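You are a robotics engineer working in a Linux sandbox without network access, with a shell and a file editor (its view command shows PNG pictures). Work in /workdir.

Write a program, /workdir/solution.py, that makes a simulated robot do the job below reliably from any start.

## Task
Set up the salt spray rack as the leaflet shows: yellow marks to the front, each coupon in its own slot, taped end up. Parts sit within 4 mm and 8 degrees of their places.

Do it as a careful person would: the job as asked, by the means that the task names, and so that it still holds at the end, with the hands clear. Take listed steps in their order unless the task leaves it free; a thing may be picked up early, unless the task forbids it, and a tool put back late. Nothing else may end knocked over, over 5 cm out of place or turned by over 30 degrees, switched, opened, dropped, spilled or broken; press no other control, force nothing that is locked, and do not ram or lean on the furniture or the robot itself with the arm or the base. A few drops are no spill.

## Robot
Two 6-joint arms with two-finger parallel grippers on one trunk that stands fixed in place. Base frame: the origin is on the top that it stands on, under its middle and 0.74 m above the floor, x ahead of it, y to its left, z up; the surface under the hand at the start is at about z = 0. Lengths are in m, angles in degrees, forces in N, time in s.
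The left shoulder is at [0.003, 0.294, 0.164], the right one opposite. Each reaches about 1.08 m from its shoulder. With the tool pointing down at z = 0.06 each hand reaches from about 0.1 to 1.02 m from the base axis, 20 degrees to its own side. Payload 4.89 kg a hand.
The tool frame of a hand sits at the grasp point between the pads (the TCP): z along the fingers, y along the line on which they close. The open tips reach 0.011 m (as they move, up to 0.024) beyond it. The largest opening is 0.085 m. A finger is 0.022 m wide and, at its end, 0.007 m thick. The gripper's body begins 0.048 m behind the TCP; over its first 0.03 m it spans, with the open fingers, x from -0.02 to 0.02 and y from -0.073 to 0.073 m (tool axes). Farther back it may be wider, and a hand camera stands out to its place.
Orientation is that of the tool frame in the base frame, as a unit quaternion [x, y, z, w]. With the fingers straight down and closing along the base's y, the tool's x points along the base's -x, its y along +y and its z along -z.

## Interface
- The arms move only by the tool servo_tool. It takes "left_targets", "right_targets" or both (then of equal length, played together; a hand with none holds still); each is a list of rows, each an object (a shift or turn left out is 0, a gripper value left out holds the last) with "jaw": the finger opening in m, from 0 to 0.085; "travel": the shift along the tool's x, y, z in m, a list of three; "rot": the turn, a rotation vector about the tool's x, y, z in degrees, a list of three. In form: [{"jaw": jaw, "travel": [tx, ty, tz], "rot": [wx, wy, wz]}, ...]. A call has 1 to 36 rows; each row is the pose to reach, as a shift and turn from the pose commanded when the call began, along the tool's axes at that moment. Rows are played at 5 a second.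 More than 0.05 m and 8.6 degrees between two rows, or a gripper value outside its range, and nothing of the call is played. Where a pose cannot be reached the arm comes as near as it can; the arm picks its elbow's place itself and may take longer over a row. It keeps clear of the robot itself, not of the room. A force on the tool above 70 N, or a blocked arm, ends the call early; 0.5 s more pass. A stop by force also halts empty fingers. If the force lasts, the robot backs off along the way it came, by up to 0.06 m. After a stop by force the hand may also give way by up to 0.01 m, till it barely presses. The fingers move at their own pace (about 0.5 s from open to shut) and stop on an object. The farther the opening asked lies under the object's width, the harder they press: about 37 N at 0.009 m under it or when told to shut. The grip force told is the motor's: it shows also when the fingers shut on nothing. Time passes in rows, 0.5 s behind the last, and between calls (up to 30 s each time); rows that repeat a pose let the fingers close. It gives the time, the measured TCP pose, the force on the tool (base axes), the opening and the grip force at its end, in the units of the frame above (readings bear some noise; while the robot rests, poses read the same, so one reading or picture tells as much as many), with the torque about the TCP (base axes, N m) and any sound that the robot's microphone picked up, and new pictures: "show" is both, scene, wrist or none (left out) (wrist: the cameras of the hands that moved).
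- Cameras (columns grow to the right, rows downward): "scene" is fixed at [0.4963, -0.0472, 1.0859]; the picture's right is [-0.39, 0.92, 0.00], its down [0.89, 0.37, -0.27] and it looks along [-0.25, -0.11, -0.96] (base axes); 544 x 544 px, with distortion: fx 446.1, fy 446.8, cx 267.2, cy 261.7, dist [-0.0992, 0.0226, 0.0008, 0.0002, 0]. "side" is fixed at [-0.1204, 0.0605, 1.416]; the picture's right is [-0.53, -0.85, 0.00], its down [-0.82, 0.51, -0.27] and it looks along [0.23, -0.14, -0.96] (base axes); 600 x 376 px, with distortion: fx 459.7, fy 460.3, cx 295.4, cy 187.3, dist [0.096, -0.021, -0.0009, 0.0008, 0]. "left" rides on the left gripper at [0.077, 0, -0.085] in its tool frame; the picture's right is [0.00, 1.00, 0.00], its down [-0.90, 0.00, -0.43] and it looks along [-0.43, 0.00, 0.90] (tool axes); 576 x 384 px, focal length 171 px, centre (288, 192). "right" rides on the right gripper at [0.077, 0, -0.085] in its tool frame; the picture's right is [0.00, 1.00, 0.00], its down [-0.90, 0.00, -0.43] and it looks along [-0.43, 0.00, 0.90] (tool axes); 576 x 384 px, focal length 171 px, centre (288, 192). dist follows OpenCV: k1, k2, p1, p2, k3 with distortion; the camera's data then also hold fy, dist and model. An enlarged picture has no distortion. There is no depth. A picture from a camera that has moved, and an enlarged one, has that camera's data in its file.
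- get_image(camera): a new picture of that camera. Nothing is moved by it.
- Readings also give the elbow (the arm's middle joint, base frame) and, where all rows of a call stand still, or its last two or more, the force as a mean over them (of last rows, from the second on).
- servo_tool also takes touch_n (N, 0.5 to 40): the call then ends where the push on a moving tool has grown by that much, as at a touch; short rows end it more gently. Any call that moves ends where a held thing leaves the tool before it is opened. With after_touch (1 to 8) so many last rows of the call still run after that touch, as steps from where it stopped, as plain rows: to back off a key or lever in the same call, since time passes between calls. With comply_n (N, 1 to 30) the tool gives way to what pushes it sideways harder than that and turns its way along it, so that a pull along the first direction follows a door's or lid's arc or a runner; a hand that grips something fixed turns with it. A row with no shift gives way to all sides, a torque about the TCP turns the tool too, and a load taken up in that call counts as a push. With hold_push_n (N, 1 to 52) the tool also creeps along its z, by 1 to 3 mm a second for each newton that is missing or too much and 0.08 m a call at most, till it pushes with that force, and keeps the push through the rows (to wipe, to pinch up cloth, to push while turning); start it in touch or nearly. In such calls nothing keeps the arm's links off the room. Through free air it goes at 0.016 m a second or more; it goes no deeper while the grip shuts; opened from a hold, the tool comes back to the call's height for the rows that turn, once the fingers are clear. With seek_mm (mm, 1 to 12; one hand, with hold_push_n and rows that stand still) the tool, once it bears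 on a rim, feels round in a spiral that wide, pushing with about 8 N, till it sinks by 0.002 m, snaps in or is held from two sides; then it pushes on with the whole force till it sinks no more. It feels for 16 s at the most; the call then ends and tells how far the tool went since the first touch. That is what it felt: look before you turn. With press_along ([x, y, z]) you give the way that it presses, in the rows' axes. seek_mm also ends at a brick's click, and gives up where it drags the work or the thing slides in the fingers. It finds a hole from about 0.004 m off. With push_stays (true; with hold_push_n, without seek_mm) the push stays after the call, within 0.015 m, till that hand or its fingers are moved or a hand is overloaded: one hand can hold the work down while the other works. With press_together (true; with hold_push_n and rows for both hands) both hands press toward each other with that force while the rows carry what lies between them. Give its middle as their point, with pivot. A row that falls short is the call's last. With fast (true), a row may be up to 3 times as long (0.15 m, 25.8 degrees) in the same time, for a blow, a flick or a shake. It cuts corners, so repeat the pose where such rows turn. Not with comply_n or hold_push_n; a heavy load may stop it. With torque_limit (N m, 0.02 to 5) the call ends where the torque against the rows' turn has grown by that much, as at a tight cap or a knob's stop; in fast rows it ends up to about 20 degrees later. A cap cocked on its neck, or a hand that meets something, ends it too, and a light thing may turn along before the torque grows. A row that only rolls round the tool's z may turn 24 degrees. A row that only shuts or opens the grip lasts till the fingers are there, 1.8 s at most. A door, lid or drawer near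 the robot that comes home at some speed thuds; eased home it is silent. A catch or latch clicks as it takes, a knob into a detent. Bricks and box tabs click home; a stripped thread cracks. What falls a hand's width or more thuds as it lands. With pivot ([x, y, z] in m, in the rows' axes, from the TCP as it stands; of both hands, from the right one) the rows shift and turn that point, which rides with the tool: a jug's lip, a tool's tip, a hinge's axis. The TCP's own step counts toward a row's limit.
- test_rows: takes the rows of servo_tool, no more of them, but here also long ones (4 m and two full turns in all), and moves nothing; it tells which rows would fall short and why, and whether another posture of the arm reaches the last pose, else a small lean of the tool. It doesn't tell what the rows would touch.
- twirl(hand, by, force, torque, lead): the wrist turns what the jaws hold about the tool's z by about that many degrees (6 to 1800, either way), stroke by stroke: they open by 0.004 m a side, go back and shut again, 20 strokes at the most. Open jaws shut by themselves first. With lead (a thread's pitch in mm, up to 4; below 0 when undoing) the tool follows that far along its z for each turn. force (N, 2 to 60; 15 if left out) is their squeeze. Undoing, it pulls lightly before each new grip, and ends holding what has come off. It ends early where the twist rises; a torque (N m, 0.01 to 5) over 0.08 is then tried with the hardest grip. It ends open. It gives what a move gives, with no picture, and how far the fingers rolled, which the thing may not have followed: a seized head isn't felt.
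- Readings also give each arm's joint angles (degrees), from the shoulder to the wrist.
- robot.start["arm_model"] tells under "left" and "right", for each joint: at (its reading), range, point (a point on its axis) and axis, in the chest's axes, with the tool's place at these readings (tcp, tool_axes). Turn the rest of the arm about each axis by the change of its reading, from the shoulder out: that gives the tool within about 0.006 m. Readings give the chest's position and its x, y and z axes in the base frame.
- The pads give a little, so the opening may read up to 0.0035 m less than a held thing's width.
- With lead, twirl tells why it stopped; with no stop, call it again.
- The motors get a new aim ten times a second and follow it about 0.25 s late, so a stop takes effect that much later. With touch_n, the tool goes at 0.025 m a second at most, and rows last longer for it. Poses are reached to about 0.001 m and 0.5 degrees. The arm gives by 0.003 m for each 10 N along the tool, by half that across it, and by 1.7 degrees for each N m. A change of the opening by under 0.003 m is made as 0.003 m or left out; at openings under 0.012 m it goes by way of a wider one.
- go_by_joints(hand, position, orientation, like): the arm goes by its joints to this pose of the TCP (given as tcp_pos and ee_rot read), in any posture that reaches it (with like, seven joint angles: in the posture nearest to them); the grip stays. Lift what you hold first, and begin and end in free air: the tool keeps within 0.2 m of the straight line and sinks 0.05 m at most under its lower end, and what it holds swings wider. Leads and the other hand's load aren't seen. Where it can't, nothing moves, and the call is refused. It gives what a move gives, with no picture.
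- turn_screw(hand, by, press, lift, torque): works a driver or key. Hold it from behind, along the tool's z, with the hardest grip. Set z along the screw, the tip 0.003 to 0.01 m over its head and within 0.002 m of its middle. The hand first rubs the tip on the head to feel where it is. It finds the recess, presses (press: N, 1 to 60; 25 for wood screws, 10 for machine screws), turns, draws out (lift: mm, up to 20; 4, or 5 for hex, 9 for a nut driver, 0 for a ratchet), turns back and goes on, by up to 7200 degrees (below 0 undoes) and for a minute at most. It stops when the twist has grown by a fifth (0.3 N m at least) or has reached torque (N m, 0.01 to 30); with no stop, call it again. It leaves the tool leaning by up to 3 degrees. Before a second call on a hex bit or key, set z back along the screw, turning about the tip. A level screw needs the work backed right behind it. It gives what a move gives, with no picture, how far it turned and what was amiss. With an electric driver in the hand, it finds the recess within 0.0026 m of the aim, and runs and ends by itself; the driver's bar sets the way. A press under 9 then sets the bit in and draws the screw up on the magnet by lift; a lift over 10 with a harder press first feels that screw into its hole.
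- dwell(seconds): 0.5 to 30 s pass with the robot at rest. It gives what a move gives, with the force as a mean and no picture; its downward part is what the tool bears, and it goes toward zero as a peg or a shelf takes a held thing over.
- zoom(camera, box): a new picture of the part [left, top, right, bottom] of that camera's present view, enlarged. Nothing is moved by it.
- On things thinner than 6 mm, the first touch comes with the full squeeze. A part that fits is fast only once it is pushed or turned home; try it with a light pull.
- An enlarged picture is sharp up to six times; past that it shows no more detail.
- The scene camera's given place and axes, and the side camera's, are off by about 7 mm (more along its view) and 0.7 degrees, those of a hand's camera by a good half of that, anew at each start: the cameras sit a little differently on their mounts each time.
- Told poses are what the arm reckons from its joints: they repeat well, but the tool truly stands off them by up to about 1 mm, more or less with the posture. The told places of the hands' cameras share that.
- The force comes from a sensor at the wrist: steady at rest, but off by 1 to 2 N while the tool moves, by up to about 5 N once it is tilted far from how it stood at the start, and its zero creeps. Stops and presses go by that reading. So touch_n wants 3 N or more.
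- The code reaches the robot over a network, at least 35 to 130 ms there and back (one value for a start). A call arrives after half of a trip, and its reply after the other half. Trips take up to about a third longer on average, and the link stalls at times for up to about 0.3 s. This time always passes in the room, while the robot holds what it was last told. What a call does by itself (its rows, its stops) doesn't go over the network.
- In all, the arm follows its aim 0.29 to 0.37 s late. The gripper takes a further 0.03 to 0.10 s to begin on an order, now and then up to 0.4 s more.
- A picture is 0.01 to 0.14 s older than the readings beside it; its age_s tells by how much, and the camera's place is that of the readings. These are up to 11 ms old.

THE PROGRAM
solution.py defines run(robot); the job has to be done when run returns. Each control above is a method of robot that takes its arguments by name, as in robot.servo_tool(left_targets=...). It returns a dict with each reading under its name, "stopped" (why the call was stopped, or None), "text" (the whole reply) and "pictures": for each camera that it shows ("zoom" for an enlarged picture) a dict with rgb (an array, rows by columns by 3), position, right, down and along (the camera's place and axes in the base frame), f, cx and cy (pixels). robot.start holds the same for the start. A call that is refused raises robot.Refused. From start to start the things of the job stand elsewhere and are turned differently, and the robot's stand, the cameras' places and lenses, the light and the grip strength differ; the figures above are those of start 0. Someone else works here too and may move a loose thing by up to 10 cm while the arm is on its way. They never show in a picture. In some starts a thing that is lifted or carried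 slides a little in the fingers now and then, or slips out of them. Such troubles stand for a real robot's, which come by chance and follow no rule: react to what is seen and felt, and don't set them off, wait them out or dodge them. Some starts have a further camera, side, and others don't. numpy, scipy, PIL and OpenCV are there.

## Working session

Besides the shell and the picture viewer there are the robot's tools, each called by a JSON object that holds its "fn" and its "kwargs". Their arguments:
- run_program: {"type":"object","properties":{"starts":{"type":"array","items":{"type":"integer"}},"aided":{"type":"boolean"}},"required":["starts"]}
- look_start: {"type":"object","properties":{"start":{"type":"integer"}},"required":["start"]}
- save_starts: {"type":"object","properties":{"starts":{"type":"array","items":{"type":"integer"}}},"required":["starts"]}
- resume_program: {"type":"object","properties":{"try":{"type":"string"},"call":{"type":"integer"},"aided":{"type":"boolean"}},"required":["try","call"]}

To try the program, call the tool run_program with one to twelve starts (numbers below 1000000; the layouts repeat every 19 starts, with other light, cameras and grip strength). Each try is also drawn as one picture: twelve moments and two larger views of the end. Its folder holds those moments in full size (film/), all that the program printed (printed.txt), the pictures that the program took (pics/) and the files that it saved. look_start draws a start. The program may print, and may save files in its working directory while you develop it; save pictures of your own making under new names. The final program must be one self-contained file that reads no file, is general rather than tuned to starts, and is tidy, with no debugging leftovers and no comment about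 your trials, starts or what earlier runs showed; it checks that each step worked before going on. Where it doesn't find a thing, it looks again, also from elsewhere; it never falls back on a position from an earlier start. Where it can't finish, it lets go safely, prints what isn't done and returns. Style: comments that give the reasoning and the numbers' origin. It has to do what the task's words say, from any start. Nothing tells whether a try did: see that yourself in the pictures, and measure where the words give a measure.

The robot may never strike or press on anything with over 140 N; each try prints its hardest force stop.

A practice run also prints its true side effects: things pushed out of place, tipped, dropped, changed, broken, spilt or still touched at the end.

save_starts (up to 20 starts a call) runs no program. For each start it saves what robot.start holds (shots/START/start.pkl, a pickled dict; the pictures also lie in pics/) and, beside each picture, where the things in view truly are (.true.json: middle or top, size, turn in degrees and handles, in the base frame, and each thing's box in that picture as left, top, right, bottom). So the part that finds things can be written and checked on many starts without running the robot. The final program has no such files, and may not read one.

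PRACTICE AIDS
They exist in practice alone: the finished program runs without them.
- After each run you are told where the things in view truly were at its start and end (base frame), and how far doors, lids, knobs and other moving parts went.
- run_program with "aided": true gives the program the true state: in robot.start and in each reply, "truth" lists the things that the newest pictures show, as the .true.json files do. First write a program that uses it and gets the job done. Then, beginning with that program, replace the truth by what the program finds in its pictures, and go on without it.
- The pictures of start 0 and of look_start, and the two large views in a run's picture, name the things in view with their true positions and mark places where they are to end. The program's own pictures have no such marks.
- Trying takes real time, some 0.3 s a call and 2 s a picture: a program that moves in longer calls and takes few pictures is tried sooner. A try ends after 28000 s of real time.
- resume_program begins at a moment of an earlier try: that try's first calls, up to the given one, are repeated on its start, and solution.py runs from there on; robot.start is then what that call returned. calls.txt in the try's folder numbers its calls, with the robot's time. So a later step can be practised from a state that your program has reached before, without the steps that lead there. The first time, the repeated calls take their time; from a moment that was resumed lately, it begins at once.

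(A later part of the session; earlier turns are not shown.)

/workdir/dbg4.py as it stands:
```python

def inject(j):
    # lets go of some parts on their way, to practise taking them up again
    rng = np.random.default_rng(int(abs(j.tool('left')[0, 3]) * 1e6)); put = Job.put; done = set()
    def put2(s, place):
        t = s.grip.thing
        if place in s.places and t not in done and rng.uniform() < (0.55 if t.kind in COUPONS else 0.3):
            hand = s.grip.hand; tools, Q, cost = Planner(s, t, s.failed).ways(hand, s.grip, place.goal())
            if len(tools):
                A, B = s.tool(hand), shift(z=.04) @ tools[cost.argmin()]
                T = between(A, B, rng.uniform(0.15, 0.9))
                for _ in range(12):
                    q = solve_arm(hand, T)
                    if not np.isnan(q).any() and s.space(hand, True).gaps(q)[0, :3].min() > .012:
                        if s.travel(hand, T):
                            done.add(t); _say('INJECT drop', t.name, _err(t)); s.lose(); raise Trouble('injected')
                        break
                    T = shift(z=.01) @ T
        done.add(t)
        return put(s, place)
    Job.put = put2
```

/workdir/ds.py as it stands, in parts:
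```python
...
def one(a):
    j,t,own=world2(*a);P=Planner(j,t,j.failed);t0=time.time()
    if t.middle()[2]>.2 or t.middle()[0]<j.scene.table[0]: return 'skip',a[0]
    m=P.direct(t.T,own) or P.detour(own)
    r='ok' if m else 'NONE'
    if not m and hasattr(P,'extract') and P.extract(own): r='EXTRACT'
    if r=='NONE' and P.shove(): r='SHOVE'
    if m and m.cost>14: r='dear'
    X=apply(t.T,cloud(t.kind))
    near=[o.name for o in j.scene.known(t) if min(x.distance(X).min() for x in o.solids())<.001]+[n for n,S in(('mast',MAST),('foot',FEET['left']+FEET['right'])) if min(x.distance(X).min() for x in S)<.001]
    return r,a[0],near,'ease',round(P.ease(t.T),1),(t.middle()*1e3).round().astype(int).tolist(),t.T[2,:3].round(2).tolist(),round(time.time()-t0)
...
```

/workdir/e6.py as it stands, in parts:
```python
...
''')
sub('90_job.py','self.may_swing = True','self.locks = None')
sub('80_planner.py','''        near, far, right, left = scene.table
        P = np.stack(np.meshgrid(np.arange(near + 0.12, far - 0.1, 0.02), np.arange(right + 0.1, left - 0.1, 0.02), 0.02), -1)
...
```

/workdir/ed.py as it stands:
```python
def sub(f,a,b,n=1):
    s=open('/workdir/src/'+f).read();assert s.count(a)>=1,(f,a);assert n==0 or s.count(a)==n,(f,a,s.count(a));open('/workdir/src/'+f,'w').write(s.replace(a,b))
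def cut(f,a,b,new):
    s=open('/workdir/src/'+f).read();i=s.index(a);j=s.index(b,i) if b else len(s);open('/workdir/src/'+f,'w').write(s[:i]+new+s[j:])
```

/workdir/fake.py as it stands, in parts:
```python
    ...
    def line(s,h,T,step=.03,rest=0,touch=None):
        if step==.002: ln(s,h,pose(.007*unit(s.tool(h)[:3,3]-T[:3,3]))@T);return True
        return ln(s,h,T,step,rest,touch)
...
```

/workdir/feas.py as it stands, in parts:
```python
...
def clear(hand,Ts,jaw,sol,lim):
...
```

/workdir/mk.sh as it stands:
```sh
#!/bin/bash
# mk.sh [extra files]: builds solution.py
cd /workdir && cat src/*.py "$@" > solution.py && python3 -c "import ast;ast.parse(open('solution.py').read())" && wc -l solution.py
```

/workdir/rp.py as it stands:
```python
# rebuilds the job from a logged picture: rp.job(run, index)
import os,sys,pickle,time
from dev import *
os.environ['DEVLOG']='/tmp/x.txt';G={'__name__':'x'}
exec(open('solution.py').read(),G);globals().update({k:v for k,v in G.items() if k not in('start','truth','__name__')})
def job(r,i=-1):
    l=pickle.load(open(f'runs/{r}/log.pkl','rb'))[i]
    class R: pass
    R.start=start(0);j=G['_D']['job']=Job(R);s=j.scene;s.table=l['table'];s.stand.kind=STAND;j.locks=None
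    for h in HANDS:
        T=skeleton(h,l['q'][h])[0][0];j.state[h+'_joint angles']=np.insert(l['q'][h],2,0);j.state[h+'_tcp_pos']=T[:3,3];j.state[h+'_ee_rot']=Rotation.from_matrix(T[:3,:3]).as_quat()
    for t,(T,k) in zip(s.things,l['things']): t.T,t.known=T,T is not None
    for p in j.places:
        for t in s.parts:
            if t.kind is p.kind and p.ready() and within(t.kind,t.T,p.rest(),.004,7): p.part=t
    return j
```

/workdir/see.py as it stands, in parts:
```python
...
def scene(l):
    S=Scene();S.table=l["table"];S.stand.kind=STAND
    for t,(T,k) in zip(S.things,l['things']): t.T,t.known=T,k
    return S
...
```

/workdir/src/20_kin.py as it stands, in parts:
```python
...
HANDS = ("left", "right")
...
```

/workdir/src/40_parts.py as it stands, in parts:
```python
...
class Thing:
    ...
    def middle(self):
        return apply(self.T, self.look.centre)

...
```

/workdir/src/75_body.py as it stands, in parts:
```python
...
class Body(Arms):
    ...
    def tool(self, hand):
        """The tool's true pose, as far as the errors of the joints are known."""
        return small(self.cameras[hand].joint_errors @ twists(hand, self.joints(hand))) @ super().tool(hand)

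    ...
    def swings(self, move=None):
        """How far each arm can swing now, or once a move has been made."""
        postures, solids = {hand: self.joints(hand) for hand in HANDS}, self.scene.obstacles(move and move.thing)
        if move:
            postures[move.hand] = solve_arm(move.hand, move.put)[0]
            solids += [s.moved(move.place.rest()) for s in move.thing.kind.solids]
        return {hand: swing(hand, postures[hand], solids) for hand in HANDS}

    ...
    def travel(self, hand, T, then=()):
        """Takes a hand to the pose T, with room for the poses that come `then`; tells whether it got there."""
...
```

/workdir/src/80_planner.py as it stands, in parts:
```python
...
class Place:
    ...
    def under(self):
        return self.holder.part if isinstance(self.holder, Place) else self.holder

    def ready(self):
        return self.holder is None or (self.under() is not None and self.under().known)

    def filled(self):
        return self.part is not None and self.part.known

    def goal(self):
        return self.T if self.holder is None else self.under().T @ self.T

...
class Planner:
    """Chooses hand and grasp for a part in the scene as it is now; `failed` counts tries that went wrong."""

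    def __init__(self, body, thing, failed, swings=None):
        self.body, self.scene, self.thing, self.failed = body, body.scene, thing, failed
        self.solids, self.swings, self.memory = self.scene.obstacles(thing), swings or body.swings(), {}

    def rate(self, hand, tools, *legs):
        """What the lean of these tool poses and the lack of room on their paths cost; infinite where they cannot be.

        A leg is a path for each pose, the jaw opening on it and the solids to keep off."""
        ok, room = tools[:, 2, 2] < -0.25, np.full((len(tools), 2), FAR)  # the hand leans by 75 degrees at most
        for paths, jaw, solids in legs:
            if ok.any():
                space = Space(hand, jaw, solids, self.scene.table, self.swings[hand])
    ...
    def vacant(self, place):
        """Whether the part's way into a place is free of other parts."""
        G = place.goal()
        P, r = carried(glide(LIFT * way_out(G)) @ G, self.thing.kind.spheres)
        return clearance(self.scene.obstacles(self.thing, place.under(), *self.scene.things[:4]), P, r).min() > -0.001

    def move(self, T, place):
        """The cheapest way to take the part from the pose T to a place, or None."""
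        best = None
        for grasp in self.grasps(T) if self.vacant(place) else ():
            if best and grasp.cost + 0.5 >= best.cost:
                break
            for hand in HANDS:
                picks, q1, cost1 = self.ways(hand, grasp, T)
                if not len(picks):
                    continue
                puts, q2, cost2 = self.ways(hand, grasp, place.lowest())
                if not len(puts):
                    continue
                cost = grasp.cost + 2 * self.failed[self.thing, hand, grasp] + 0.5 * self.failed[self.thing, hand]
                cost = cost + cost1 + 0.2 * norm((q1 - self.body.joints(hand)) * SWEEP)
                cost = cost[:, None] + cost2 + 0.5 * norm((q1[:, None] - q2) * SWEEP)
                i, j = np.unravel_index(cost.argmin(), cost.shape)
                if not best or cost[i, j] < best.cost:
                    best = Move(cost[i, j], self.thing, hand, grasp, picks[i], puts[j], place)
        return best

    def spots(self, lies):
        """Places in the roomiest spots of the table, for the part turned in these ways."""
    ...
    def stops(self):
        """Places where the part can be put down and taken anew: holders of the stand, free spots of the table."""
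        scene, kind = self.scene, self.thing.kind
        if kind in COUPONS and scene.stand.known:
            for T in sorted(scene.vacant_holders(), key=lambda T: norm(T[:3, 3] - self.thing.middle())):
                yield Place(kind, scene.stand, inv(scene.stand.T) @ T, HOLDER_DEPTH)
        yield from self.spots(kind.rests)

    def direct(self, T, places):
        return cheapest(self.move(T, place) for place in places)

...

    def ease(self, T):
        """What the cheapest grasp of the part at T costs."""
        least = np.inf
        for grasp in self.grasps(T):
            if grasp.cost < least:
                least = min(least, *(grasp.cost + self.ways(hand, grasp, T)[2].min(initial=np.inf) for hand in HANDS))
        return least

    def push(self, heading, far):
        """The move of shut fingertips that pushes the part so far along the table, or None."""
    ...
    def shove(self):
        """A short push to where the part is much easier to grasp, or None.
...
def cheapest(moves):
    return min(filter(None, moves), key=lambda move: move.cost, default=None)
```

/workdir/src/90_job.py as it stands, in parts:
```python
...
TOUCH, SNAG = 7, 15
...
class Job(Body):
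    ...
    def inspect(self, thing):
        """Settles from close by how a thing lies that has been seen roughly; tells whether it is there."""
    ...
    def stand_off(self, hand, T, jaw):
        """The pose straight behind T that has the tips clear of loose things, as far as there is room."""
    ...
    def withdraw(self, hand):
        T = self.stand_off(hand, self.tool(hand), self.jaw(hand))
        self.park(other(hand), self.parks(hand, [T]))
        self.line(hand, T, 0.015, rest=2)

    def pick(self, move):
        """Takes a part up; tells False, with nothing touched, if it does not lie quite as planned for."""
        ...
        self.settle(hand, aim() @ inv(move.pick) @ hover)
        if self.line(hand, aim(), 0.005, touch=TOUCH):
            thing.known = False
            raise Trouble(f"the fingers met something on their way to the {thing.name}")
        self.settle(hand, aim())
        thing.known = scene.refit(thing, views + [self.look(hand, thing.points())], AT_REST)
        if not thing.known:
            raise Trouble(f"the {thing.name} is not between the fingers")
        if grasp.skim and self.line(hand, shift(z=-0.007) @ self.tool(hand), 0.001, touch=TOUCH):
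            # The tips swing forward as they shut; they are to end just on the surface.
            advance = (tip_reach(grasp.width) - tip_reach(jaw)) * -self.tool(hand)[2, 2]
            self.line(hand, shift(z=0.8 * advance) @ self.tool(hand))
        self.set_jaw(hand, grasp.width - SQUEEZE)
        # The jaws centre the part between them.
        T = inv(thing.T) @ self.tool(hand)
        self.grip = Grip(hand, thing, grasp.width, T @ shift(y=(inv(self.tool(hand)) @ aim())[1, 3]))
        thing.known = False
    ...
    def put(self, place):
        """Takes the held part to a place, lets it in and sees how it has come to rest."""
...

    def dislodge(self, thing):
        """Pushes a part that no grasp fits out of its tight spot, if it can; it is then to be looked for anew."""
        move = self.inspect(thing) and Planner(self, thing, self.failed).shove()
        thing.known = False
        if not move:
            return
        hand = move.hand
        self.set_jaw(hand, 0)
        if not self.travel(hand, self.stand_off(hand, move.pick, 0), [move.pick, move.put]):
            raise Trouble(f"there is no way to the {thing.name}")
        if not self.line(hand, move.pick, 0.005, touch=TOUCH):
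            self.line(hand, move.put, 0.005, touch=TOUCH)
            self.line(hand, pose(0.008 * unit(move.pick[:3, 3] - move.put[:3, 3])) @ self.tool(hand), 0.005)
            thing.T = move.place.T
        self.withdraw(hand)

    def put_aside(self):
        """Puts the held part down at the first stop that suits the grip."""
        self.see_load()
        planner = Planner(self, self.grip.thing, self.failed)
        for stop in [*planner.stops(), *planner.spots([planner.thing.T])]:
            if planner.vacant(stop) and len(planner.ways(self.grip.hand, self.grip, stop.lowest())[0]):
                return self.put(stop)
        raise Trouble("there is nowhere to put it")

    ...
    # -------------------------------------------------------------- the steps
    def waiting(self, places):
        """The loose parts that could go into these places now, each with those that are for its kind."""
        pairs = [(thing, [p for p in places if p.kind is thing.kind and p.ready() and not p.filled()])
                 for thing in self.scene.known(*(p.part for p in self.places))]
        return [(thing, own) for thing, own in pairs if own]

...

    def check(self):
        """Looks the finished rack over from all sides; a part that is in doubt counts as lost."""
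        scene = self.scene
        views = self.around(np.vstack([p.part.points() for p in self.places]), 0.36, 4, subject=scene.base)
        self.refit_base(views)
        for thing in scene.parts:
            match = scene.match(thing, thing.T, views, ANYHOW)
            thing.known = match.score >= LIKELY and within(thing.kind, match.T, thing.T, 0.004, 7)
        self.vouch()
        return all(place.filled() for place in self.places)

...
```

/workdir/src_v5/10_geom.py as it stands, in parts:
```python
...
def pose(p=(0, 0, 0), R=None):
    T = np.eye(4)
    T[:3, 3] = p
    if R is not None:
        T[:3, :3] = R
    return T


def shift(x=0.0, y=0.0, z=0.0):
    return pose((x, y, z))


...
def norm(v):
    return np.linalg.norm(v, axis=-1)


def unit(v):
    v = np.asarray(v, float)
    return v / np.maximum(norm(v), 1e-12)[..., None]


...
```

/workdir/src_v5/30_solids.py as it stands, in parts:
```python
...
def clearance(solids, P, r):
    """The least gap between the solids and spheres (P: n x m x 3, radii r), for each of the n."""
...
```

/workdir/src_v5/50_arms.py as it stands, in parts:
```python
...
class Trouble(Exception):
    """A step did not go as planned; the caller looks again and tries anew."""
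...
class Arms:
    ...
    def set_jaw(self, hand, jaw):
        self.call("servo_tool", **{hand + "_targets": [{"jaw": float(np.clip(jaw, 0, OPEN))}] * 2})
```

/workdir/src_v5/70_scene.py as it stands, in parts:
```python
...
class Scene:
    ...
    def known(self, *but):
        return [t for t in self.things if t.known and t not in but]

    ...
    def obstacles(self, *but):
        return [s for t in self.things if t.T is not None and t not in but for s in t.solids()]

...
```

```bash
cd /workdir && cp -r src src_v6 && cat > /tmp/e.py <<'E'
from ed import *
sub('90_job.py','shift(z=-0.007) @ self.tool(hand), 0.001','shift(z=-0.012) @ self.tool(hand), 0.001')
sub('80_planner.py','''    """Chooses hand and grasp for a part in the scene as it is now; `failed` counts tries that went wrong."""

    def __init__(self, body, thing, failed, swings=None):
        self.body, self.scene, self.thing, self.failed = body, body.scene, thing, failed
        self.solids, self.swings, self.memory = self.scene.obstacles(thing), swings or body.swings(), {}
''','''    """Chooses hand and grasp for a part in the scene as it is now, or as it would be with other `swings` or
    `without` some thing. Costs count in steps of about 30 degrees of lean; `failed` tries add to them."""

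    def __init__(self, body, thing, failed, swings=None, without=None):
        self.body, self.scene, self.thing, self.failed, self.without = body, body.scene, thing, failed, without
        self.solids, self.swings, self.memory = self.scene.obstacles(thing, without), swings or body.swings(), {}
''')
sub('80_planner.py','''        return clearance(self.scene.obstacles(self.thing, place.under(), *self.scene.things[:4]), P, r).min() > -0.001
''','''        others = self.scene.obstacles(self.thing, self.without, place.under(), *self.scene.things[:4])
        return clearance(others, P, r).min() > -0.001
''')
sub('80_planner.py','0.5 * self.failed[self.thing, hand]\n','self.failed[self.thing, hand] ** 2 / 2\n')
cut('80_planner.py','    def direct(self','    def ease(','''    def direct(self, places, T=None):
        return cheapest(self.move(self.thing.T if T is None else T, place) for place in places)

    def detour(self, places, later=None):
        """The move to a stop from which this planner, or a `later` one, gets the part on to one of the places."""
        found = []
        for stop in self.stops():
            first = self.direct([stop])
            onward = first and (later or self).direct(places, stop.goal())
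            if onward:
                found.append(first._replace(cost=first.cost + onward.cost + 2))
            if len(found) == 6:
                break
        return cheapest(found)

    def suited(self, places):
        return bool(self.direct(places) or self.detour(places))

    def remove(self):
        """A move that gets the part out into the open, if need be turned just as it lies; or None."""
        return next(filter(None, (self.direct([spot]) for spot in self.spots([*self.thing.kind.rests, self.thing.T]))),
                    None)

    def extract(self, places):
        """The same as a first step towards the places; it is of no use if it is they that are hemmed in."""
        move = any(self.move(place.goal(), place) for place in places) and self.remove()
        return move and move._replace(cost=move.cost + 12)

''')
cut('90_job.py','    def dislodge(','    def put_aside(','''    def push(self, move):
        """Pushes a part along the table with the shut fingertips."""
        hand = move.hand
        self.set_jaw(hand, 0)
        if not self.travel(hand, self.stand_off(hand, move.pick, 0), [move.pick, move.put]):
            raise Trouble(f"there is no way to the {move.thing.name}")
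        if not self.line(hand, move.pick, 0.005, touch=TOUCH):
            self.line(hand, move.put, 0.005, touch=TOUCH)
            self.line(hand, pose(0.008 * unit(move.pick[:3, 3] - move.put[:3, 3])) @ self.tool(hand), 0.005)
            move.thing.T = move.place.T
        self.withdraw(hand)

    def make(self, move):
        """Carries a move out. It counts as a failed try in later plans, though hardly if it only has to be redrawn."""
        tried = (move.thing, move.hand), (move.thing, move.hand, move.grasp)
        self.failed.update(tried)
        if not move.grasp:
            self.push(move)
        elif self.pick(move):
            self.put(move.place)
        else:
            self.failed.subtract(dict.fromkeys(tried, 0.8))

''')
cut('90_job.py','    def waiting(','    def check(','''    def loose(self):
        return [thing for thing in self.scene.known(*(p.part for p in self.places)) if thing in self.scene.parts]

    def waiting(self, places):
        """The loose parts that could go into these places now, each with those that are for its kind."""
        pairs = [(thing, [p for p in places if p.kind is thing.kind and p.ready() and not p.filled()])
                 for thing in self.loose()]
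        return [(thing, own) for thing, own in pairs if own]

    def rescue(self, move):
        """The move that first brings nearer a part which this move would cut off by barring a shoulder, or None."""
        now, then = self.swings(), self.swings(move)
        if all(then[hand][0] <= now[hand][0] + 2 and then[hand][1] >= now[hand][1] - 2 for hand in HANDS):
            return None
        for thing, own in self.waiting(self.places):
            later = Planner(self, thing, self.failed, then)
            if thing is not move.thing and not later.suited(own):
                first = Planner(self, thing, self.failed).detour(own, later)
                if first:
                    return first
        return None

    def unblock(self, thing, places):
        """The move that takes away a loose part, but for which this one could be got to the places; or None."""
        ends = np.array([thing.middle(), *(place.goal()[:3, 3] for place in places)])
        for neighbour in self.loose():
            if neighbour is not thing and norm(ends - neighbour.middle()).min() < 0.15:
                freed = Planner(self, thing, self.failed, without=neighbour).suited(places)
                move = freed and Planner(self, neighbour, self.failed).remove()
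                if move:
                    return move
        return None

    def advance(self, places):
        """Makes the easiest move that brings a part to one of the places, or nearer to it."""
        jobs, move = [(Planner(self, thing, self.failed), own) for thing, own in self.waiting(places)], None
        for way, fair in ((Planner.direct, 12), (Planner.detour, 24), (Planner.extract, np.inf)):
            move = cheapest([move, *(way(*job) for job in jobs)])
            if move and move.cost < fair:
                return self.make(self.rescue(move) or move)
        # What this step needs may be missing, misjudged or hemmed in.
        self.missed.clear()
        for thing, own in self.waiting(places):
            move = self.inspect(thing) and (Planner(self, thing, self.failed).shove() or self.unblock(thing, own))
            if move:
                self.make(move)
            thing.known = False
        raise Trouble(f"there is no {places[0].kind.name} that can be taken")

''')
E
python3 /tmp/e.py && sed -i 's/P.direct(t.T,own)/P.direct(own)/' ds.py && grep -n "direct(" *.py | grep -v solution | head; ./mk.sh devtail.py; awk 'length>120{print FILENAME": "FNR}' src/*.py
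cat > t1.py <<'E'
from rp import *
j=job('025_start3817');t,own=j.waiting(j.steps[2])[0];t0=time.time()
m=j.unblock(t,own);print(m and (m.thing.name,m.hand,m.cost,m.place.goal().round(2)),time.time()-t0)
j=job('025_start3816')
for t,own in j.waiting(j.places):
    for n in range(4):
        j.failed[t,'left']=n
        P=Planner(j,t,j.failed);a,b=P.direct(own),P.detour(own);print(t.name,n,a and (a.hand,a.cost),b and (b.hand,b.cost))
E
OMP_NUM_THREADS=1 python3 t1.py
```

```text
ds.py:9:    m=P.direct(own) or P.detour(own)
gs.py:32:    m=P.direct(t.T,own) or P.detour(own)
2494 solution.py
('brass', 'right', np.float64(11.98873098294867), array([[-0.4,  0.9, -0. ,  0.6],
       [-0.9, -0.4, -0. ,  0.4],
       [-0. ,  0. ,  1. ,  0. ],
       [ 0. ,  0. ,  0. ,  1. ]])) 0.664299488067627
funnel 0 ('right', np.float64(0.6044736544320619)) ('right', np.float64(6.040922427194711))
funnel 1 ('right', np.float64(0.6044736544320619)) ('right', np.float64(6.040922427194711))
funnel 2 ('right', np.float64(0.6044736544320619)) ('right', np.float64(6.040922427194711))
funnel 3 ('right', np.float64(0.6044736544320619)) ('right', np.float64(6.040922427194711))
funnel 0 ('right', np.float64(0.40923406119155353)) ('right', np.float64(5.919696596697103))
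funnel 1 ('right', np.float64(0.40923406119155353)) ('right', np.float64(5.919696596697103))
funnel 2 ('right', np.float64(0.40923406119155353)) ('right', np.float64(5.919696596697103))
funnel 3 ('right', np.float64(0.40923406119155353)) ('right', np.float64(5.919696596697103))
collector 0 ('left', np.float64(17.093701259237065)) ('left', np.float64(11.313948490116026))
collector 1 ('left', np.float64(17.593701259237065)) ('left', np.float64(11.813948490116026))
collector 2 ('left', np.float64(19.093701259237065)) ('right', np.float64(12.348643624528233))
collector 3 ('left', np.float64(21.593701259237065)) ('right', np.float64(12.348643624528233))
```

```bash
cd /workdir && cat > /tmp/e.py <<'E'
from ed import *
sub('80_planner.py','''`without` some thing. Costs count in steps of about 30 degrees of lean; `failed` tries add to them."""''',
'''`without` some thing. A plain move costs under 3; slant, lack of room and `failed` tries add to that."""''')
cut('80_planner.py','    def remove(self','    def extract(','''    def refuges(self):
        """The stops, and failing those, spots for the part turned just as it is."""
        return [*self.stops(), *self.spots([self.thing.T])]

    def remove(self):
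        """A move that gets the part out into the open, or None."""
        return next(filter(None, (self.direct([stop]) for stop in self.refuges())), None)

''')
sub('90_job.py','[*planner.stops(), *planner.spots([planner.thing.T])]','planner.refuges()')
E
python3 /tmp/e.py && ./mk.sh devtail.py && export OMP_NUM_THREADS=1 && python3 t1.py | head -5 && sed -i 's/P.direct(t.T,own)/P.direct(own)/' gs.py && time python3 fake.py $(seq 0 18) 2>&1 | cut -c1-230
```

```text
2497 solution.py
('brass', 'right', np.float64(11.945240340782808), array([[-0.4,  0.9,  0. ,  0.4],
       [-0.9, -0.4,  0. ,  0.5],
       [ 0. ,  0. ,  1. ,  0. ],
       [ 0. ,  0. ,  0. ,  1. ]])) 0.5220155715942383
funnel 0 ('right', np.float64(0.6044736544320619)) ('right', np.float64(6.040922427194711))
1 0 12s 475 comb:r1.7 comb:r1.9 red:r0.9 purp:l1.2 nick:l1.1 blac:l1.2 gree:r0.9 bras:l1.0 coll:r0.4 coll:l0.8 funn:l0.4 funn:l0.9 {} []
0 0 15s 425 comb:r1.7 comb:r2.3 red:r0.5 purp:r0.7 blac:r0.7 nick:r0.8 gree:r0.6 bras:r0.6 coll:l0.4 coll:r0.9 funn:l0.3 funn:l2.0 {} []
2 0 15s 485 comb:r2.1 comb:l3.2 red:r0.5 purp:r0.6 nick:r0.7 blac:r5.9F bras:r0.4 gree:r0.5 coll:r0.3 coll:r1.0 funn:l0.4 funn:r0.8 {} ['True']
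3 0 13s 472 comb:l1.6 comb:r2.2 red:r0.4 purp:r0.7 nick:l1.1 blac:l1.3 gree:r0.7 bras:r0.7 coll:r0.2 coll:r0.6 funn:r0.2 funn:l0.5 {} []
5 0 13s 448 comb:l1.9 comb:l3.7 red:r0.5 purp:r0.7 blac:r0.9 nick:r0.9 gree:r0.6 bras:r0.6 coll:r0.7 coll:r1.8 funn:r0.2 funn:l0.3 {} []
4 0 17s 469 comb:l1.9 comb:r2.0 red:r0.6 purp:l1.0 nick:l0.8 blac:l0.9 bras:l0.7 gree:r0.8 coll:r0.2 coll:r0.3 funn:r0.3 funn:l1.4 {} []
7 0 13s 445 comb:l1.6 comb:l1.7 red:l0.6 purp:l0.7 blac:r0.7 nick:r0.9 gree:r0.6 bras:r0.7 coll:l0.5 coll:l0.9 funn:l0.5 funn:r1.1 {} []
6 0 20s 520 comb:l1.8 comb:l2.4 red:l0.7 purp:r0.9 blac:r1.0 nick:r1.2 gree:r0.7 bras:r0.9 coll:l0.4 coll:r1.2 funn:r0.5 funn:l1.2 {} []
8 0 12s 508 comb:l1.8 comb:r1.8 red:r0.4 purp:r0.7 nick:l0.9 blac:l1.5 gree:r0.5 bras:r0.7 coll:r0.2 coll:r0.4 funn:r0.4 funn:l0.9 {} []
9 0 20s 506 comb:l1.6 comb:l2.1 red:r1.0 purp:r1.4 nick:r0.9 blac:l12.2 gree:r0.6 bras:r0.8 coll:r0.3 coll:r3.1 funn:r0.4 funn:r0.5 {} []
10 0 13s 458 comb:l1.7 comb:l2.7 red:r0.5 purp:r0.9 nick:l0.9 blac:l0.9 bras:l0.7 gree:r0.8 coll:r0.4 coll:r0.7 funn:r0.3 funn:r0.4 {} []
11 0 12s 436 comb:l1.6 comb:r2.3 red:r0.5 purp:r0.7 blac:r0.7 nick:r0.9 gree:r0.6 bras:l0.7 coll:l0.3 coll:l1.4 funn:l0.2 funn:r0.5 {} []
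12 0 14s 472 comb:r1.6 comb:r1.7 red:r0.5 purp:r0.7 blac:r0.8 nick:l1.0 gree:r0.6 bras:r0.7 coll:l0.7 coll:l1.2 funn:l0.3 funn:r0.8 {} []
13 0 13s 498 comb:l1.6 comb:l1.7 red:r0.7 purp:l1.2 nick:l1.0 blac:l1.0 bras:l0.8 gree:r0.8 coll:l0.4 coll:l0.8 funn:l0.3 funn:r0.6 {} []
14 0 19s 657 comb:r1.7 comb:r2.1 purp:r0.9 red:r1.3 nick:r6.5F blac:r8.2F gree:r0.4 bras:r1.1 coll:r0.4 coll:l0.9 funn:l0.9 funn:r1.2 {} ['True', 'False']
15 0 16s 505 comb:l1.7 comb:l2.3 red:r0.6 purp:r0.8 blac:r1.0 nick:l1.1 gree:r0.7 bras:r0.8 coll:r1.2 coll:r2.5 funn:r0.3 funn:r0.5 {} []
16 0 18s 484 comb:l1.6 comb:l1.8 red:r0.5 purp:r0.6 nick:r1.2 blac:r5.5F bras:r0.5 gree:r0.5 coll:r0.3 coll:r3.8 funn:r0.4 funn:r0.9 {} ['True']
18 0 17s 479 comb:l1.7 comb:l1.7 red:l0.6 purp:r0.8 nick:l1.1 blac:l1.4 gree:r0.7 bras:l0.8 coll:r0.5 coll:l0.9 funn:l0.4 funn:r0.7 {} []
17 0 33s 544 comb:r2.2 comb:l6.1 purp:l2.0 blac:l10.4D red:r3.4 blac:r7.1F nick:r8.8F gree:r0.5 bras:r6.5F coll:r0.5 coll:r1.1 funn:r0.3 funn:r0.3 {} ['False', 'True', 'False']
real	2m40.934s
user	5m13.204s
sys	0m1.888s
```

```bash
cd /workdir && ./mk.sh devtail.py dbg4.py
```

```text
2518 solution.py
```

{"fn": "run_program", "kwargs": {"starts": [3816,3817,3802,3805,3806,3808,3810,3811,3812,3815], "aided": true}}

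```text
start 3816: the program ran to its end; ended at 1509 s after 832 calls; force stops 0; side effects: none; picture: runs/026_start3816/film.png
truly, at the start (base frame, m): salt rack base middle [0.365, -0.048, 0.017], turned -86.0 degrees; brass test coupon middle [0.203, 0.221, 0.042], turned -69.0 degrees; black test coupon middle [0.111, 0.273, 0.042], turned -69.0 degrees; red test coupon middle [0.232, 0.144, 0.042], turned -69.0 degrees; green test coupon middle [0.169, 0.12, 0.042], turned -69.0 degrees; nickel test coupon middle [0.175, 0.297, 0.042], turned -69.0 degrees; purple test coupon middle [0.14, 0.197, 0.042], turned -69.0 degrees; slotted comb middle [0.288, -0.344, 0.013], turned -166.0 degrees; fog collector middle [0.485, -0.331, 0.038], turned -124.0 degrees; fog funnel middle [0.403, -0.565, 0.036], turned 163.0 degrees; slotted comb middle [0.078, -0.117, 0.013], turned -142.0 degrees; fog collector middle [0.184, -0.416, 0.038], turned 0.0 degrees; fog funnel middle [0.507, -0.45, 0.036], turned -8.0 degrees; leaflet middle [0.591, -0.049, 0.133], turned -83.0 degrees; funnel rest middle [0.41, -0.36, 0.017], turned -90.0 degrees
truly, at the end (base frame, m): salt rack base middle [0.365, -0.048, 0.017], turned -86.0 degrees; brass test coupon middle [0.342, -0.005, 0.058], turned 94.0 degrees; black test coupon middle [0.372, -0.003, 0.058], turned -86.0 degrees; red test coupon middle [0.402, -0.001, 0.058], turned -86.0 degrees; green test coupon middle [0.349, -0.094, 0.058], turned -85.0 degrees; nickel test coupon middle [0.379, -0.091, 0.058], turned 95.0 degrees; purple test coupon middle [0.408, -0.089, 0.058], turned -85.0 degrees; slotted comb middle [0.368, -0.092, 0.031], turned -85.0 degrees; fog collector middle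 [0.375, -0.173, 0.056], turned -104.0 degrees; fog funnel middle [0.375, -0.173, 0.103], turned -137.0 degrees; slotted comb middle [0.361, -0.004, 0.031], turned -86.0 degrees; fog collector middle [0.356, 0.076, 0.056], turned -86.0 degrees; fog funnel middle [0.355, 0.076, 0.103], turned -143.0 degrees
Trouble: the fingers met something on their way to the comb.
Trouble: the comb has slipped out.
Trouble: injected.
Trouble: injected.
Trouble: injected.
Trouble: injected.
Trouble: the funnel has slipped out.
The rack is set up.

start 3817: the program ran to its end; ended at 1251 s after 540 calls; force stops 0; side effects: none; picture: runs/026_start3817/film.png
truly, at the start (base frame, m): salt rack base middle [0.171, 0.245, 0.017], turned 5.0 degrees; brass test coupon middle [0.426, 0.477, 0.042], turned -114.0 degrees; black test coupon middle [0.398, 0.579, 0.042], turned -114.0 degrees; red test coupon middle [0.393, 0.402, 0.042], turned -114.0 degrees; green test coupon middle [0.331, 0.429, 0.042], turned -114.0 degrees; nickel test coupon middle [0.46, 0.551, 0.042], turned -114.0 degrees; purple test coupon middle [0.364, 0.504, 0.042], turned -114.0 degrees; slotted comb middle [0.287, -0.24, 0.013], turned -101.0 degrees; fog collector middle [0.259, -0.01, 0.038], turned -143.0 degrees; fog funnel middle [0.137, 0.074, 0.036], turned -53.0 degrees; slotted comb middle [0.019, -0.116, 0.013], turned 135.0 degrees; fog collector middle [0.272, -0.114, 0.038], turned 41.0 degrees; fog funnel middle [0.315, 0.074, 0.036], turned 10.0 degrees; coupon stand middle [0.395, 0.49, 0.01], turned -114.0 degrees; leaflet middle [0.6, 0.037, 0.133], turned -88.0 degrees; funnel rest middle [0.41, -0.16, 0.017], turned -90.0 degrees
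truly, at the end (base frame, m): salt rack base middle [0.171, 0.245, 0.017], turned 5.0 degrees; brass test coupon middle [0.426, 0.477, 0.042], turned -114.0 degrees; black test coupon middle [0.362, 0.505, 0.042], turned -114.0 degrees; red test coupon middle [0.203, 0.334, 0.011], turned 95.0 degrees; green test coupon middle [0.331, 0.429, 0.042], turned -114.0 degrees; nickel test coupon middle [0.46, 0.551, 0.042], turned -114.0 degrees; purple test coupon middle [0.212, 0.289, 0.058], turned -175.0 degrees; slotted comb middle [0.215, 0.249, 0.031], turned 5.0 degrees; fog collector middle [0.259, -0.01, 0.038], turned -143.0 degrees; fog funnel middle [0.137, 0.074, 0.036], turned -53.0 degrees; slotted comb middle [0.127, 0.241, 0.031], turned 5.0 degrees; fog collector middle [0.272, -0.114, 0.038], turned 41.0 degrees; fog funnel middle [0.315, 0.074, 0.036], turned 10.0 degrees
Trouble: injected.
Trouble: there is no red that can be taken.
Trouble: there is no red that can be taken.
Trouble: there is no red that can be taken.
Trouble: there is no red that can be taken.
Trouble: there is no red that can be taken.
Trouble: there is no red that can be taken.
Trouble: there is no red that can be taken.
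Trouble: there is no red that can be taken.
Trouble: there is no red that can be taken.
Trouble: there is no red that can be taken.
Trouble: there is no red that can be taken.
Trouble: there is no red that can be taken.
Not in place: red, black, nickel, brass, green, collector, collector, funnel, funnel.

start 3802: the program ran to its end; ended at 1293 s after 704 calls; force stops 0; side effects: none; picture: runs/026_start3802/film.png
truly, at the start (base frame, m): salt rack base middle [0.315, 0.004, 0.017], turned -101.0 degrees; brass test coupon middle [0.175, 0.208, 0.042], turned -90.0 degrees; black test coupon middle [0.107, 0.29, 0.042], turned -90.0 degrees; red test coupon middle [0.174, 0.126, 0.042], turned -90.0 degrees; green test coupon middle [0.106, 0.126, 0.042], turned -90.0 degrees; nickel test coupon middle [0.175, 0.29, 0.042], turned -90.0 degrees; purple test coupon middle [0.107, 0.208, 0.042], turned -90.0 degrees; slotted comb middle [0.108, -0.092, 0.013], turned -47.0 degrees; fog collector middle [0.315, -0.482, 0.038], turned -43.0 degrees; fog funnel middle [0.252, -0.285, 0.036], turned 166.0 degrees; slotted comb middle [0.13, -0.279, 0.013], turned -141.0 degrees; fog collector middle [0.523, -0.262, 0.038], turned 70.0 degrees; fog funnel middle [0.456, -0.408, 0.036], turned 35.0 degrees; leaflet middle [0.549, 0.081, 0.133], turned -94.0 degrees; funnel rest middle [0.36, -0.31, 0.017], turned -90.0 degrees
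truly, at the end (base frame, m): salt rack base middle [0.315, 0.004, 0.017], turned -101.0 degrees; brass test coupon middle [0.304, 0.051, 0.058], turned -101.0 degrees; black test coupon middle [0.333, 0.045, 0.058], turned 79.0 degrees; red test coupon middle [0.363, 0.039, 0.058], turned -101.0 degrees; green test coupon middle [0.287, -0.035, 0.058], turned -101.0 degrees; nickel test coupon middle [0.317, -0.04, 0.058], turned -101.0 degrees; purple test coupon middle [0.346, -0.045, 0.058], turned -101.0 degrees; slotted comb middle [0.306, -0.038, 0.031], turned -101.0 degrees; fog collector middle [0.339, 0.127, 0.056], turned 36.0 degrees; fog funnel middle [0.293, -0.118, 0.103], turned -179.0 degrees; slotted comb middle [0.323, 0.047, 0.031], turned -101.0 degrees; fog collector middle [0.292, -0.118, 0.056], turned 103.0 degrees; fog funnel middle [0.339, 0.127, 0.103], turned 109.0 degrees; coupon stand middle [0.141, 0.21, 0.01], turned -90.0 degrees
Trouble: the purple has slipped out.
Trouble: the purple has slipped out.
Trouble: the purple has slipped out.
Trouble: injected.
Trouble: the jaws did not shut on the green as they should.
The rack is set up.

start 3805: the program ran to its end; ended at 1256 s after 704 calls; force stops 0; side effects: none; picture: runs/026_start3805/film.png
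truly, at the start (base frame, m): salt rack base middle [0.264, 0.008, 0.017], turned -90.0 degrees; brass test coupon middle [0.285, 0.329, 0.042], turned -106.0 degrees; black test coupon middle [0.242, 0.427, 0.042], turned -106.0 degrees; red test coupon middle [0.263, 0.25, 0.042], turned -106.0 degrees; green test coupon middle [0.197, 0.269, 0.042], turned -106.0 degrees; nickel test coupon middle [0.307, 0.408, 0.042], turned -106.0 degrees; purple test coupon middle [0.22, 0.348, 0.042], turned -106.0 degrees; slotted comb middle [0.135, -0.028, 0.013], turned -12.0 degrees; fog collector middle [0.414, -0.485, 0.038], turned -130.0 degrees; fog funnel middle [0.428, 0.084, 0.036], turned -141.0 degrees; slotted comb middle [0.298, -0.349, 0.013], turned -95.0 degrees; fog collector middle [0.208, -0.516, 0.038], turned 129.0 degrees; fog funnel middle [0.395, -0.057, 0.036], turned 33.0 degrees; leaflet middle [0.594, 0.074, 0.133], turned -89.0 degrees; funnel rest middle [0.41, -0.31, 0.017], turned -90.0 degrees
truly, at the end (base frame, m): salt rack base middle [0.264, 0.008, 0.017], turned -90.0 degrees; brass test coupon middle [0.244, 0.051, 0.058], turned -90.0 degrees; black test coupon middle [0.274, 0.051, 0.058], turned -90.0 degrees; red test coupon middle [0.304, 0.051, 0.058], turned -90.0 degrees; green test coupon middle [0.244, -0.037, 0.058], turned -90.0 degrees; nickel test coupon middle [0.274, -0.037, 0.058], turned 90.0 degrees; purple test coupon middle [0.304, -0.037, 0.058], turned -90.0 degrees; slotted comb middle [0.264, 0.051, 0.031], turned -90.0 degrees; fog collector middle [0.264, -0.117, 0.056], turned -71.0 degrees; fog funnel middle [0.265, 0.132, 0.103], turned -176.0 degrees; slotted comb middle [0.264, -0.037, 0.031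], turned -90.0 degrees; fog collector middle [0.265, 0.132, 0.056], turned 55.0 degrees; fog funnel middle [0.264, -0.116, 0.103], turned 48.0 degrees; funnel rest middle [0.41, -0.31, 0.017], turned -90.0 degrees
Trouble: injected.
Trouble: injected.
Trouble: injected.
Trouble: injected.
Trouble: injected.
The rack is set up.

start 3806: the simulator could not run this start; take another

start 3808: the program ran to its end; ended at 1529 s after 649 calls; force stops 0; side effects: none; picture: runs/026_start3808/film.png
truly, at the start (base frame, m): salt rack base middle [0.208, 0.186, 0.017], turned -16.0 degrees; brass test coupon middle [0.295, 0.442, 0.042], turned -93.0 degrees; black test coupon middle [0.232, 0.528, 0.042], turned -93.0 degrees; red test coupon middle [0.29, 0.36, 0.042], turned -93.0 degrees; green test coupon middle [0.222, 0.364, 0.042], turned -93.0 degrees; nickel test coupon middle [0.3, 0.524, 0.042], turned -93.0 degrees; purple test coupon middle [0.227, 0.446, 0.042], turned -93.0 degrees; slotted comb middle [0.209, -0.037, 0.013], turned 173.0 degrees; fog collector middle [0.317, -0.043, 0.038], turned 5.0 degrees; fog funnel middle [0.057, -0.192, 0.036], turned -138.0 degrees; slotted comb middle [0.526, -0.153, 0.013], turned -39.0 degrees; fog collector middle [0.468, 0.147, 0.038], turned 110.0 degrees; fog funnel middle [0.399, -0.058, 0.036], turned 164.0 degrees; leaflet middle [0.613, 0.15, 0.133], turned -87.0 degrees; coupon stand middle [0.261, 0.444, 0.01], turned -93.0 degrees; funnel rest middle [0.41, -0.16, 0.017], turned -90.0 degrees
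truly, at the end (base frame, m): salt rack base middle [0.208, 0.186, 0.017], turned -16.0 degrees; brass test coupon middle [0.295, 0.442, 0.042], turned -93.0 degrees; black test coupon middle [0.232, 0.528, 0.042], turned -93.0 degrees; red test coupon middle [0.177, 0.237, 0.058], turned -16.0 degrees; green test coupon middle [0.222, 0.364, 0.042], turned -93.0 degrees; nickel test coupon middle [0.3, 0.524, 0.042], turned -93.0 degrees; purple test coupon middle [0.199, 0.438, 0.014], turned -91.0 degrees; slotted comb middle [0.25, 0.174, 0.031], turned -16.0 degrees; fog collector middle [0.317, -0.043, 0.038], turned 5.0 degrees; fog funnel middle [0.057, -0.192, 0.036], turned -138.0 degrees; slotted comb middle [0.165, 0.198, 0.031], turned -16.0 degrees; fog collector middle [0.468, 0.147, 0.038], turned 110.0 degrees; fog funnel middle [0.399, -0.058, 0.036], turned 164.0 degrees
Trouble: injected.
Trouble: there is no way to carry the purple.
Trouble: there is no way to carry the purple.
Trouble: there is no way to carry the purple.
Trouble: there is no way to carry the purple.
Trouble: there is no way to carry the purple.
Trouble: there is no purple that can be taken.
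Trouble: there is no purple that can be taken.
Trouble: there is no purple that can be taken.
Trouble: there is no purple that can be taken.
Trouble: there is no purple that can be taken.
Trouble: there is no purple that can be taken.
Trouble: there is no purple that can be taken.
Trouble: there is no purple that can be taken.
Trouble: there is no purple that can be taken.
Not in place: purple, black, nickel, brass, green, collector, collector, funnel, funnel.

start 3810: the program ran to its end; ended at 1339 s after 740 calls; force stops 0; side effects: none; picture: runs/026_start3810/film.png
truly, at the start (base frame, m): salt rack base middle [0.266, 0.042, 0.017], turned -92.0 degrees; brass test coupon middle [0.394, 0.381, 0.042], turned -121.0 degrees; black test coupon middle [0.378, 0.486, 0.042], turned -121.0 degrees; red test coupon middle [0.351, 0.311, 0.042], turned -121.0 degrees; green test coupon middle [0.293, 0.346, 0.042], turned -121.0 degrees; nickel test coupon middle [0.436, 0.451, 0.042], turned -121.0 degrees; purple test coupon middle [0.335, 0.416, 0.042], turned -121.0 degrees; slotted comb middle [0.232, -0.183, 0.013], turned -109.0 degrees; fog collector middle [0.479, -0.247, 0.038], turned -167.0 degrees; fog funnel middle [0.408, -0.056, 0.036], turned 119.0 degrees; slotted comb middle [0.187, -0.338, 0.013], turned -109.0 degrees; fog collector middle [0.297, -0.27, 0.038], turned -142.0 degrees; fog funnel middle [0.399, -0.16, 0.036], turned -65.0 degrees; leaflet middle [0.596, 0.032, 0.133], turned -81.0 degrees; coupon stand middle [0.364, 0.399, 0.01], turned -121.0 degrees; funnel rest middle [0.411, -0.248, 0.017], turned -82.0 degrees
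truly, at the end (base frame, m): salt rack base middle [0.266, 0.042, 0.017], turned -92.0 degrees; brass test coupon middle [0.248, 0.088, 0.058], turned -92.0 degrees; black test coupon middle [0.278, 0.086, 0.058], turned 88.0 degrees; red test coupon middle [0.308, 0.086, 0.058], turned -92.0 degrees; green test coupon middle [0.245, 0.0, 0.058], turned -92.0 degrees; nickel test coupon middle [0.275, -0.002, 0.058], turned -92.0 degrees; purple test coupon middle [0.305, -0.003, 0.058], turned 88.0 degrees; slotted comb middle [0.264, -0.002, 0.031], turned -92.0 degrees; fog collector middle [0.271, 0.168, 0.056], turned -123.0 degrees; fog funnel middle [0.262, -0.084, 0.103], turned 103.0 degrees; slotted comb middle [0.267, 0.087, 0.031], turned -92.0 degrees; fog collector middle [0.262, -0.083, 0.056], turned -113.0 degrees; fog funnel middle [0.272, 0.167, 0.103], turned -50.0 degrees
Trouble: injected.
Trouble: injected.
Trouble: injected.
Trouble: the black has slipped out.
Trouble: injected.
The rack is set up.

start 3811: the program ran to its end; ended at 2711 s after 1302 calls; force stops 0; side effects: none; picture: runs/026_start3811/film.png
truly, at the start (base frame, m): salt rack base middle [0.267, -0.067, 0.017], turned -91.0 degrees; brass test coupon middle [0.392, 0.273, 0.042], turned -75.0 degrees; black test coupon middle [0.304, 0.334, 0.042], turned -75.0 degrees; red test coupon middle [0.413, 0.194, 0.042], turned -75.0 degrees; green test coupon middle [0.348, 0.176, 0.042], turned -75.0 degrees; nickel test coupon middle [0.37, 0.352, 0.042], turned -75.0 degrees; purple test coupon middle [0.326, 0.255, 0.042], turned -75.0 degrees; slotted comb middle [0.067, -0.177, 0.013], turned 174.0 degrees; fog collector middle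 [0.425, -0.232, 0.038], turned 124.0 degrees; fog funnel middle [0.422, 0.016, 0.036], turned 100.0 degrees; slotted comb middle [0.329, -0.547, 0.013], turned 112.0 degrees; fog collector middle [0.208, -0.442, 0.038], turned 92.0 degrees; fog funnel middle [0.554, -0.33, 0.036], turned 170.0 degrees; leaflet middle [0.591, -0.01, 0.133], turned -93.0 degrees; coupon stand middle [0.359, 0.264, 0.01], turned -75.0 degrees; funnel rest middle [0.41, -0.36, 0.017], turned -90.0 degrees
truly, at the end (base frame, m): salt rack base middle [0.267, -0.067, 0.017], turned -91.0 degrees; brass test coupon middle [0.394, 0.274, 0.041], turned -75.0 degrees; black test coupon middle [0.287, 0.04, 0.041], turned 33.0 degrees; red test coupon middle [0.309, -0.024, 0.058], turned 89.0 degrees; green test coupon middle [0.345, 0.176, 0.041], turned -75.0 degrees; nickel test coupon middle [0.277, -0.112, 0.058], turned -91.0 degrees; purple test coupon middle [0.307, -0.111, 0.058], turned -91.0 degrees; slotted comb middle [0.266, -0.111, 0.031], turned -91.0 degrees; fog collector middle [0.425, -0.232, 0.038], turned 124.0 degrees; fog funnel middle [0.422, 0.016, 0.036], turned 100.0 degrees; slotted comb middle [0.268, -0.023, 0.031], turned -91.0 degrees; fog collector middle [0.208, -0.442, 0.038], turned 92.0 degrees; fog funnel middle [0.554, -0.33, 0.036], turned 170.0 degrees; leaflet middle [0.591, -0.01, 0.133], turned -93.0 degrees
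Trouble: injected.
Trouble: injected.
Trouble: injected.
Trouble: injected.
Trouble: there is no black that can be taken.
Trouble: there is no black that can be taken.
Trouble: there is no black that can be taken.
Trouble: there is no black that can be taken.
Trouble: there is no black that can be taken.
Trouble: there is no black that can be taken.
Trouble: there is no black that can be taken.
Trouble: there is no black that can be taken.
Trouble: there is no black that can be taken.
Trouble: there is no black that can be taken.
Trouble: there is no black that can be taken.
Trouble: there is no black that can be taken.
Trouble: there is no black that can be taken.
Trouble: there is no black that can be taken.
Not in place: black, brass, green, collector, collector, funnel, funnel.

start 3812: the program ran to its end; ended at 898 s after 502 calls; force stops 0; side effects: none; picture: runs/026_start3812/film.png
truly, at the start (base frame, m): salt rack base middle [0.254, 0.025, 0.017], turned -89.0 degrees; brass test coupon middle [0.349, 0.354, 0.042], turned -77.0 degrees; black test coupon middle [0.264, 0.419, 0.042], turned -77.0 degrees; red test coupon middle [0.367, 0.274, 0.042], turned -77.0 degrees; green test coupon middle [0.301, 0.259, 0.042], turned -77.0 degrees; nickel test coupon middle [0.331, 0.434, 0.042], turned -77.0 degrees; purple test coupon middle [0.283, 0.339, 0.042], turned -77.0 degrees; slotted comb middle [0.253, -0.208, 0.013], turned 172.0 degrees; fog collector middle [0.137, -0.292, 0.038], turned -56.0 degrees; fog funnel middle [0.44, 0.051, 0.036], turned -42.0 degrees; slotted comb middle [0.43, -0.083, 0.013], turned -22.0 degrees; fog collector middle [0.27, -0.422, 0.038], turned -171.0 degrees; fog funnel middle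 [0.437, -0.383, 0.036], turned 124.0 degrees; leaflet middle [0.628, -0.001, 0.133], turned -89.0 degrees; funnel rest middle [0.41, -0.26, 0.017], turned -90.0 degrees; coupon stand middle [0.316, 0.346, 0.01], turned -77.0 degrees
truly, at the end (base frame, m): salt rack base middle [0.254, 0.025, 0.017], turned -89.0 degrees; brass test coupon middle [0.234, 0.069, 0.058], turned -89.0 degrees; black test coupon middle [0.264, 0.07, 0.058], turned -89.0 degrees; red test coupon middle [0.294, 0.07, 0.058], turned -89.0 degrees; green test coupon middle [0.236, -0.019, 0.058], turned -88.0 degrees; nickel test coupon middle [0.266, -0.018, 0.058], turned -88.0 degrees; purple test coupon middle [0.296, -0.017, 0.058], turned -88.0 degrees; slotted comb middle [0.253, 0.07, 0.031], turned -89.0 degrees; fog collector middle [0.252, 0.15, 0.056], turned 125.0 degrees; fog funnel middle [0.258, -0.1, 0.103], turned -72.0 degrees; slotted comb middle [0.256, -0.018, 0.031], turned -88.0 degrees; fog collector middle [0.258, -0.1, 0.056], turned -155.0 degrees; fog funnel middle [0.251, 0.15, 0.103], turned -177.0 degrees; coupon stand middle [0.316, 0.346, 0.01], turned -77.0 degrees
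Trouble: injected.
The rack is set up.

start 3815: the program ran to its end; ended at 1452 s after 778 calls; force stops 0; side effects: none; picture: runs/026_start3815/film.png
truly, at the start (base frame, m): salt rack base middle [0.133, 0.004, 0.017], turned -93.0 degrees; brass test coupon middle [0.336, 0.356, 0.042], turned -84.0 degrees; black test coupon middle [0.26, 0.431, 0.042], turned -84.0 degrees; red test coupon middle [0.344, 0.275, 0.042], turned -84.0 degrees; green test coupon middle [0.277, 0.268, 0.042], turned -84.0 degrees; nickel test coupon middle [0.328, 0.438, 0.042], turned -84.0 degrees; purple test coupon middle [0.268, 0.349, 0.042], turned -84.0 degrees; slotted comb middle [0.398, -0.046, 0.013], turned -69.0 degrees; fog collector middle [0.188, -0.485, 0.038], turned 33.0 degrees; fog funnel middle [0.304, -0.186, 0.036], turned 155.0 degrees; slotted comb middle [0.218, -0.332, 0.013], turned 110.0 degrees; fog collector middle [0.58, -0.268, 0.038], turned 95.0 degrees; fog funnel middle [0.448, -0.163, 0.036], turned 167.0 degrees; leaflet middle [0.612, -0.02, 0.133], turned -88.0 degrees; funnel rest middle [0.41, -0.31, 0.017], turned -90.0 degrees; coupon stand middle [0.302, 0.353, 0.01], turned -84.0 degrees
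truly, at the end (base frame, m): salt rack base middle [0.133, 0.004, 0.017], turned -93.0 degrees; brass test coupon middle [0.116, 0.049, 0.058], turned 87.0 degrees; black test coupon middle [0.146, 0.047, 0.058], turned -93.0 degrees; red test coupon middle [0.175, 0.045, 0.058], turned -93.0 degrees; green test coupon middle [0.111, -0.039, 0.058], turned -93.0 degrees; nickel test coupon middle [0.141, -0.041, 0.058], turned -93.0 degrees; purple test coupon middle [0.171, -0.042, 0.058], turned -93.0 degrees; slotted comb middle [0.135, 0.048, 0.031], turned -93.0 degrees; fog collector middle [0.141, 0.128, 0.056], turned -44.0 degrees; fog funnel middle [0.141, 0.129, 0.103], turned 163.0 degrees; slotted comb middle [0.13, -0.04, 0.031], turned -93.0 degrees; fog collector middle [0.127, -0.121, 0.056], turned -165.0 degrees; fog funnel middle [0.127, -0.121, 0.103], turned 152.0 degrees
Trouble: injected.
Trouble: the purple is not seen between the fingers.
Trouble: injected.
Trouble: injected.
Trouble: injected.
The rack is set up.
```

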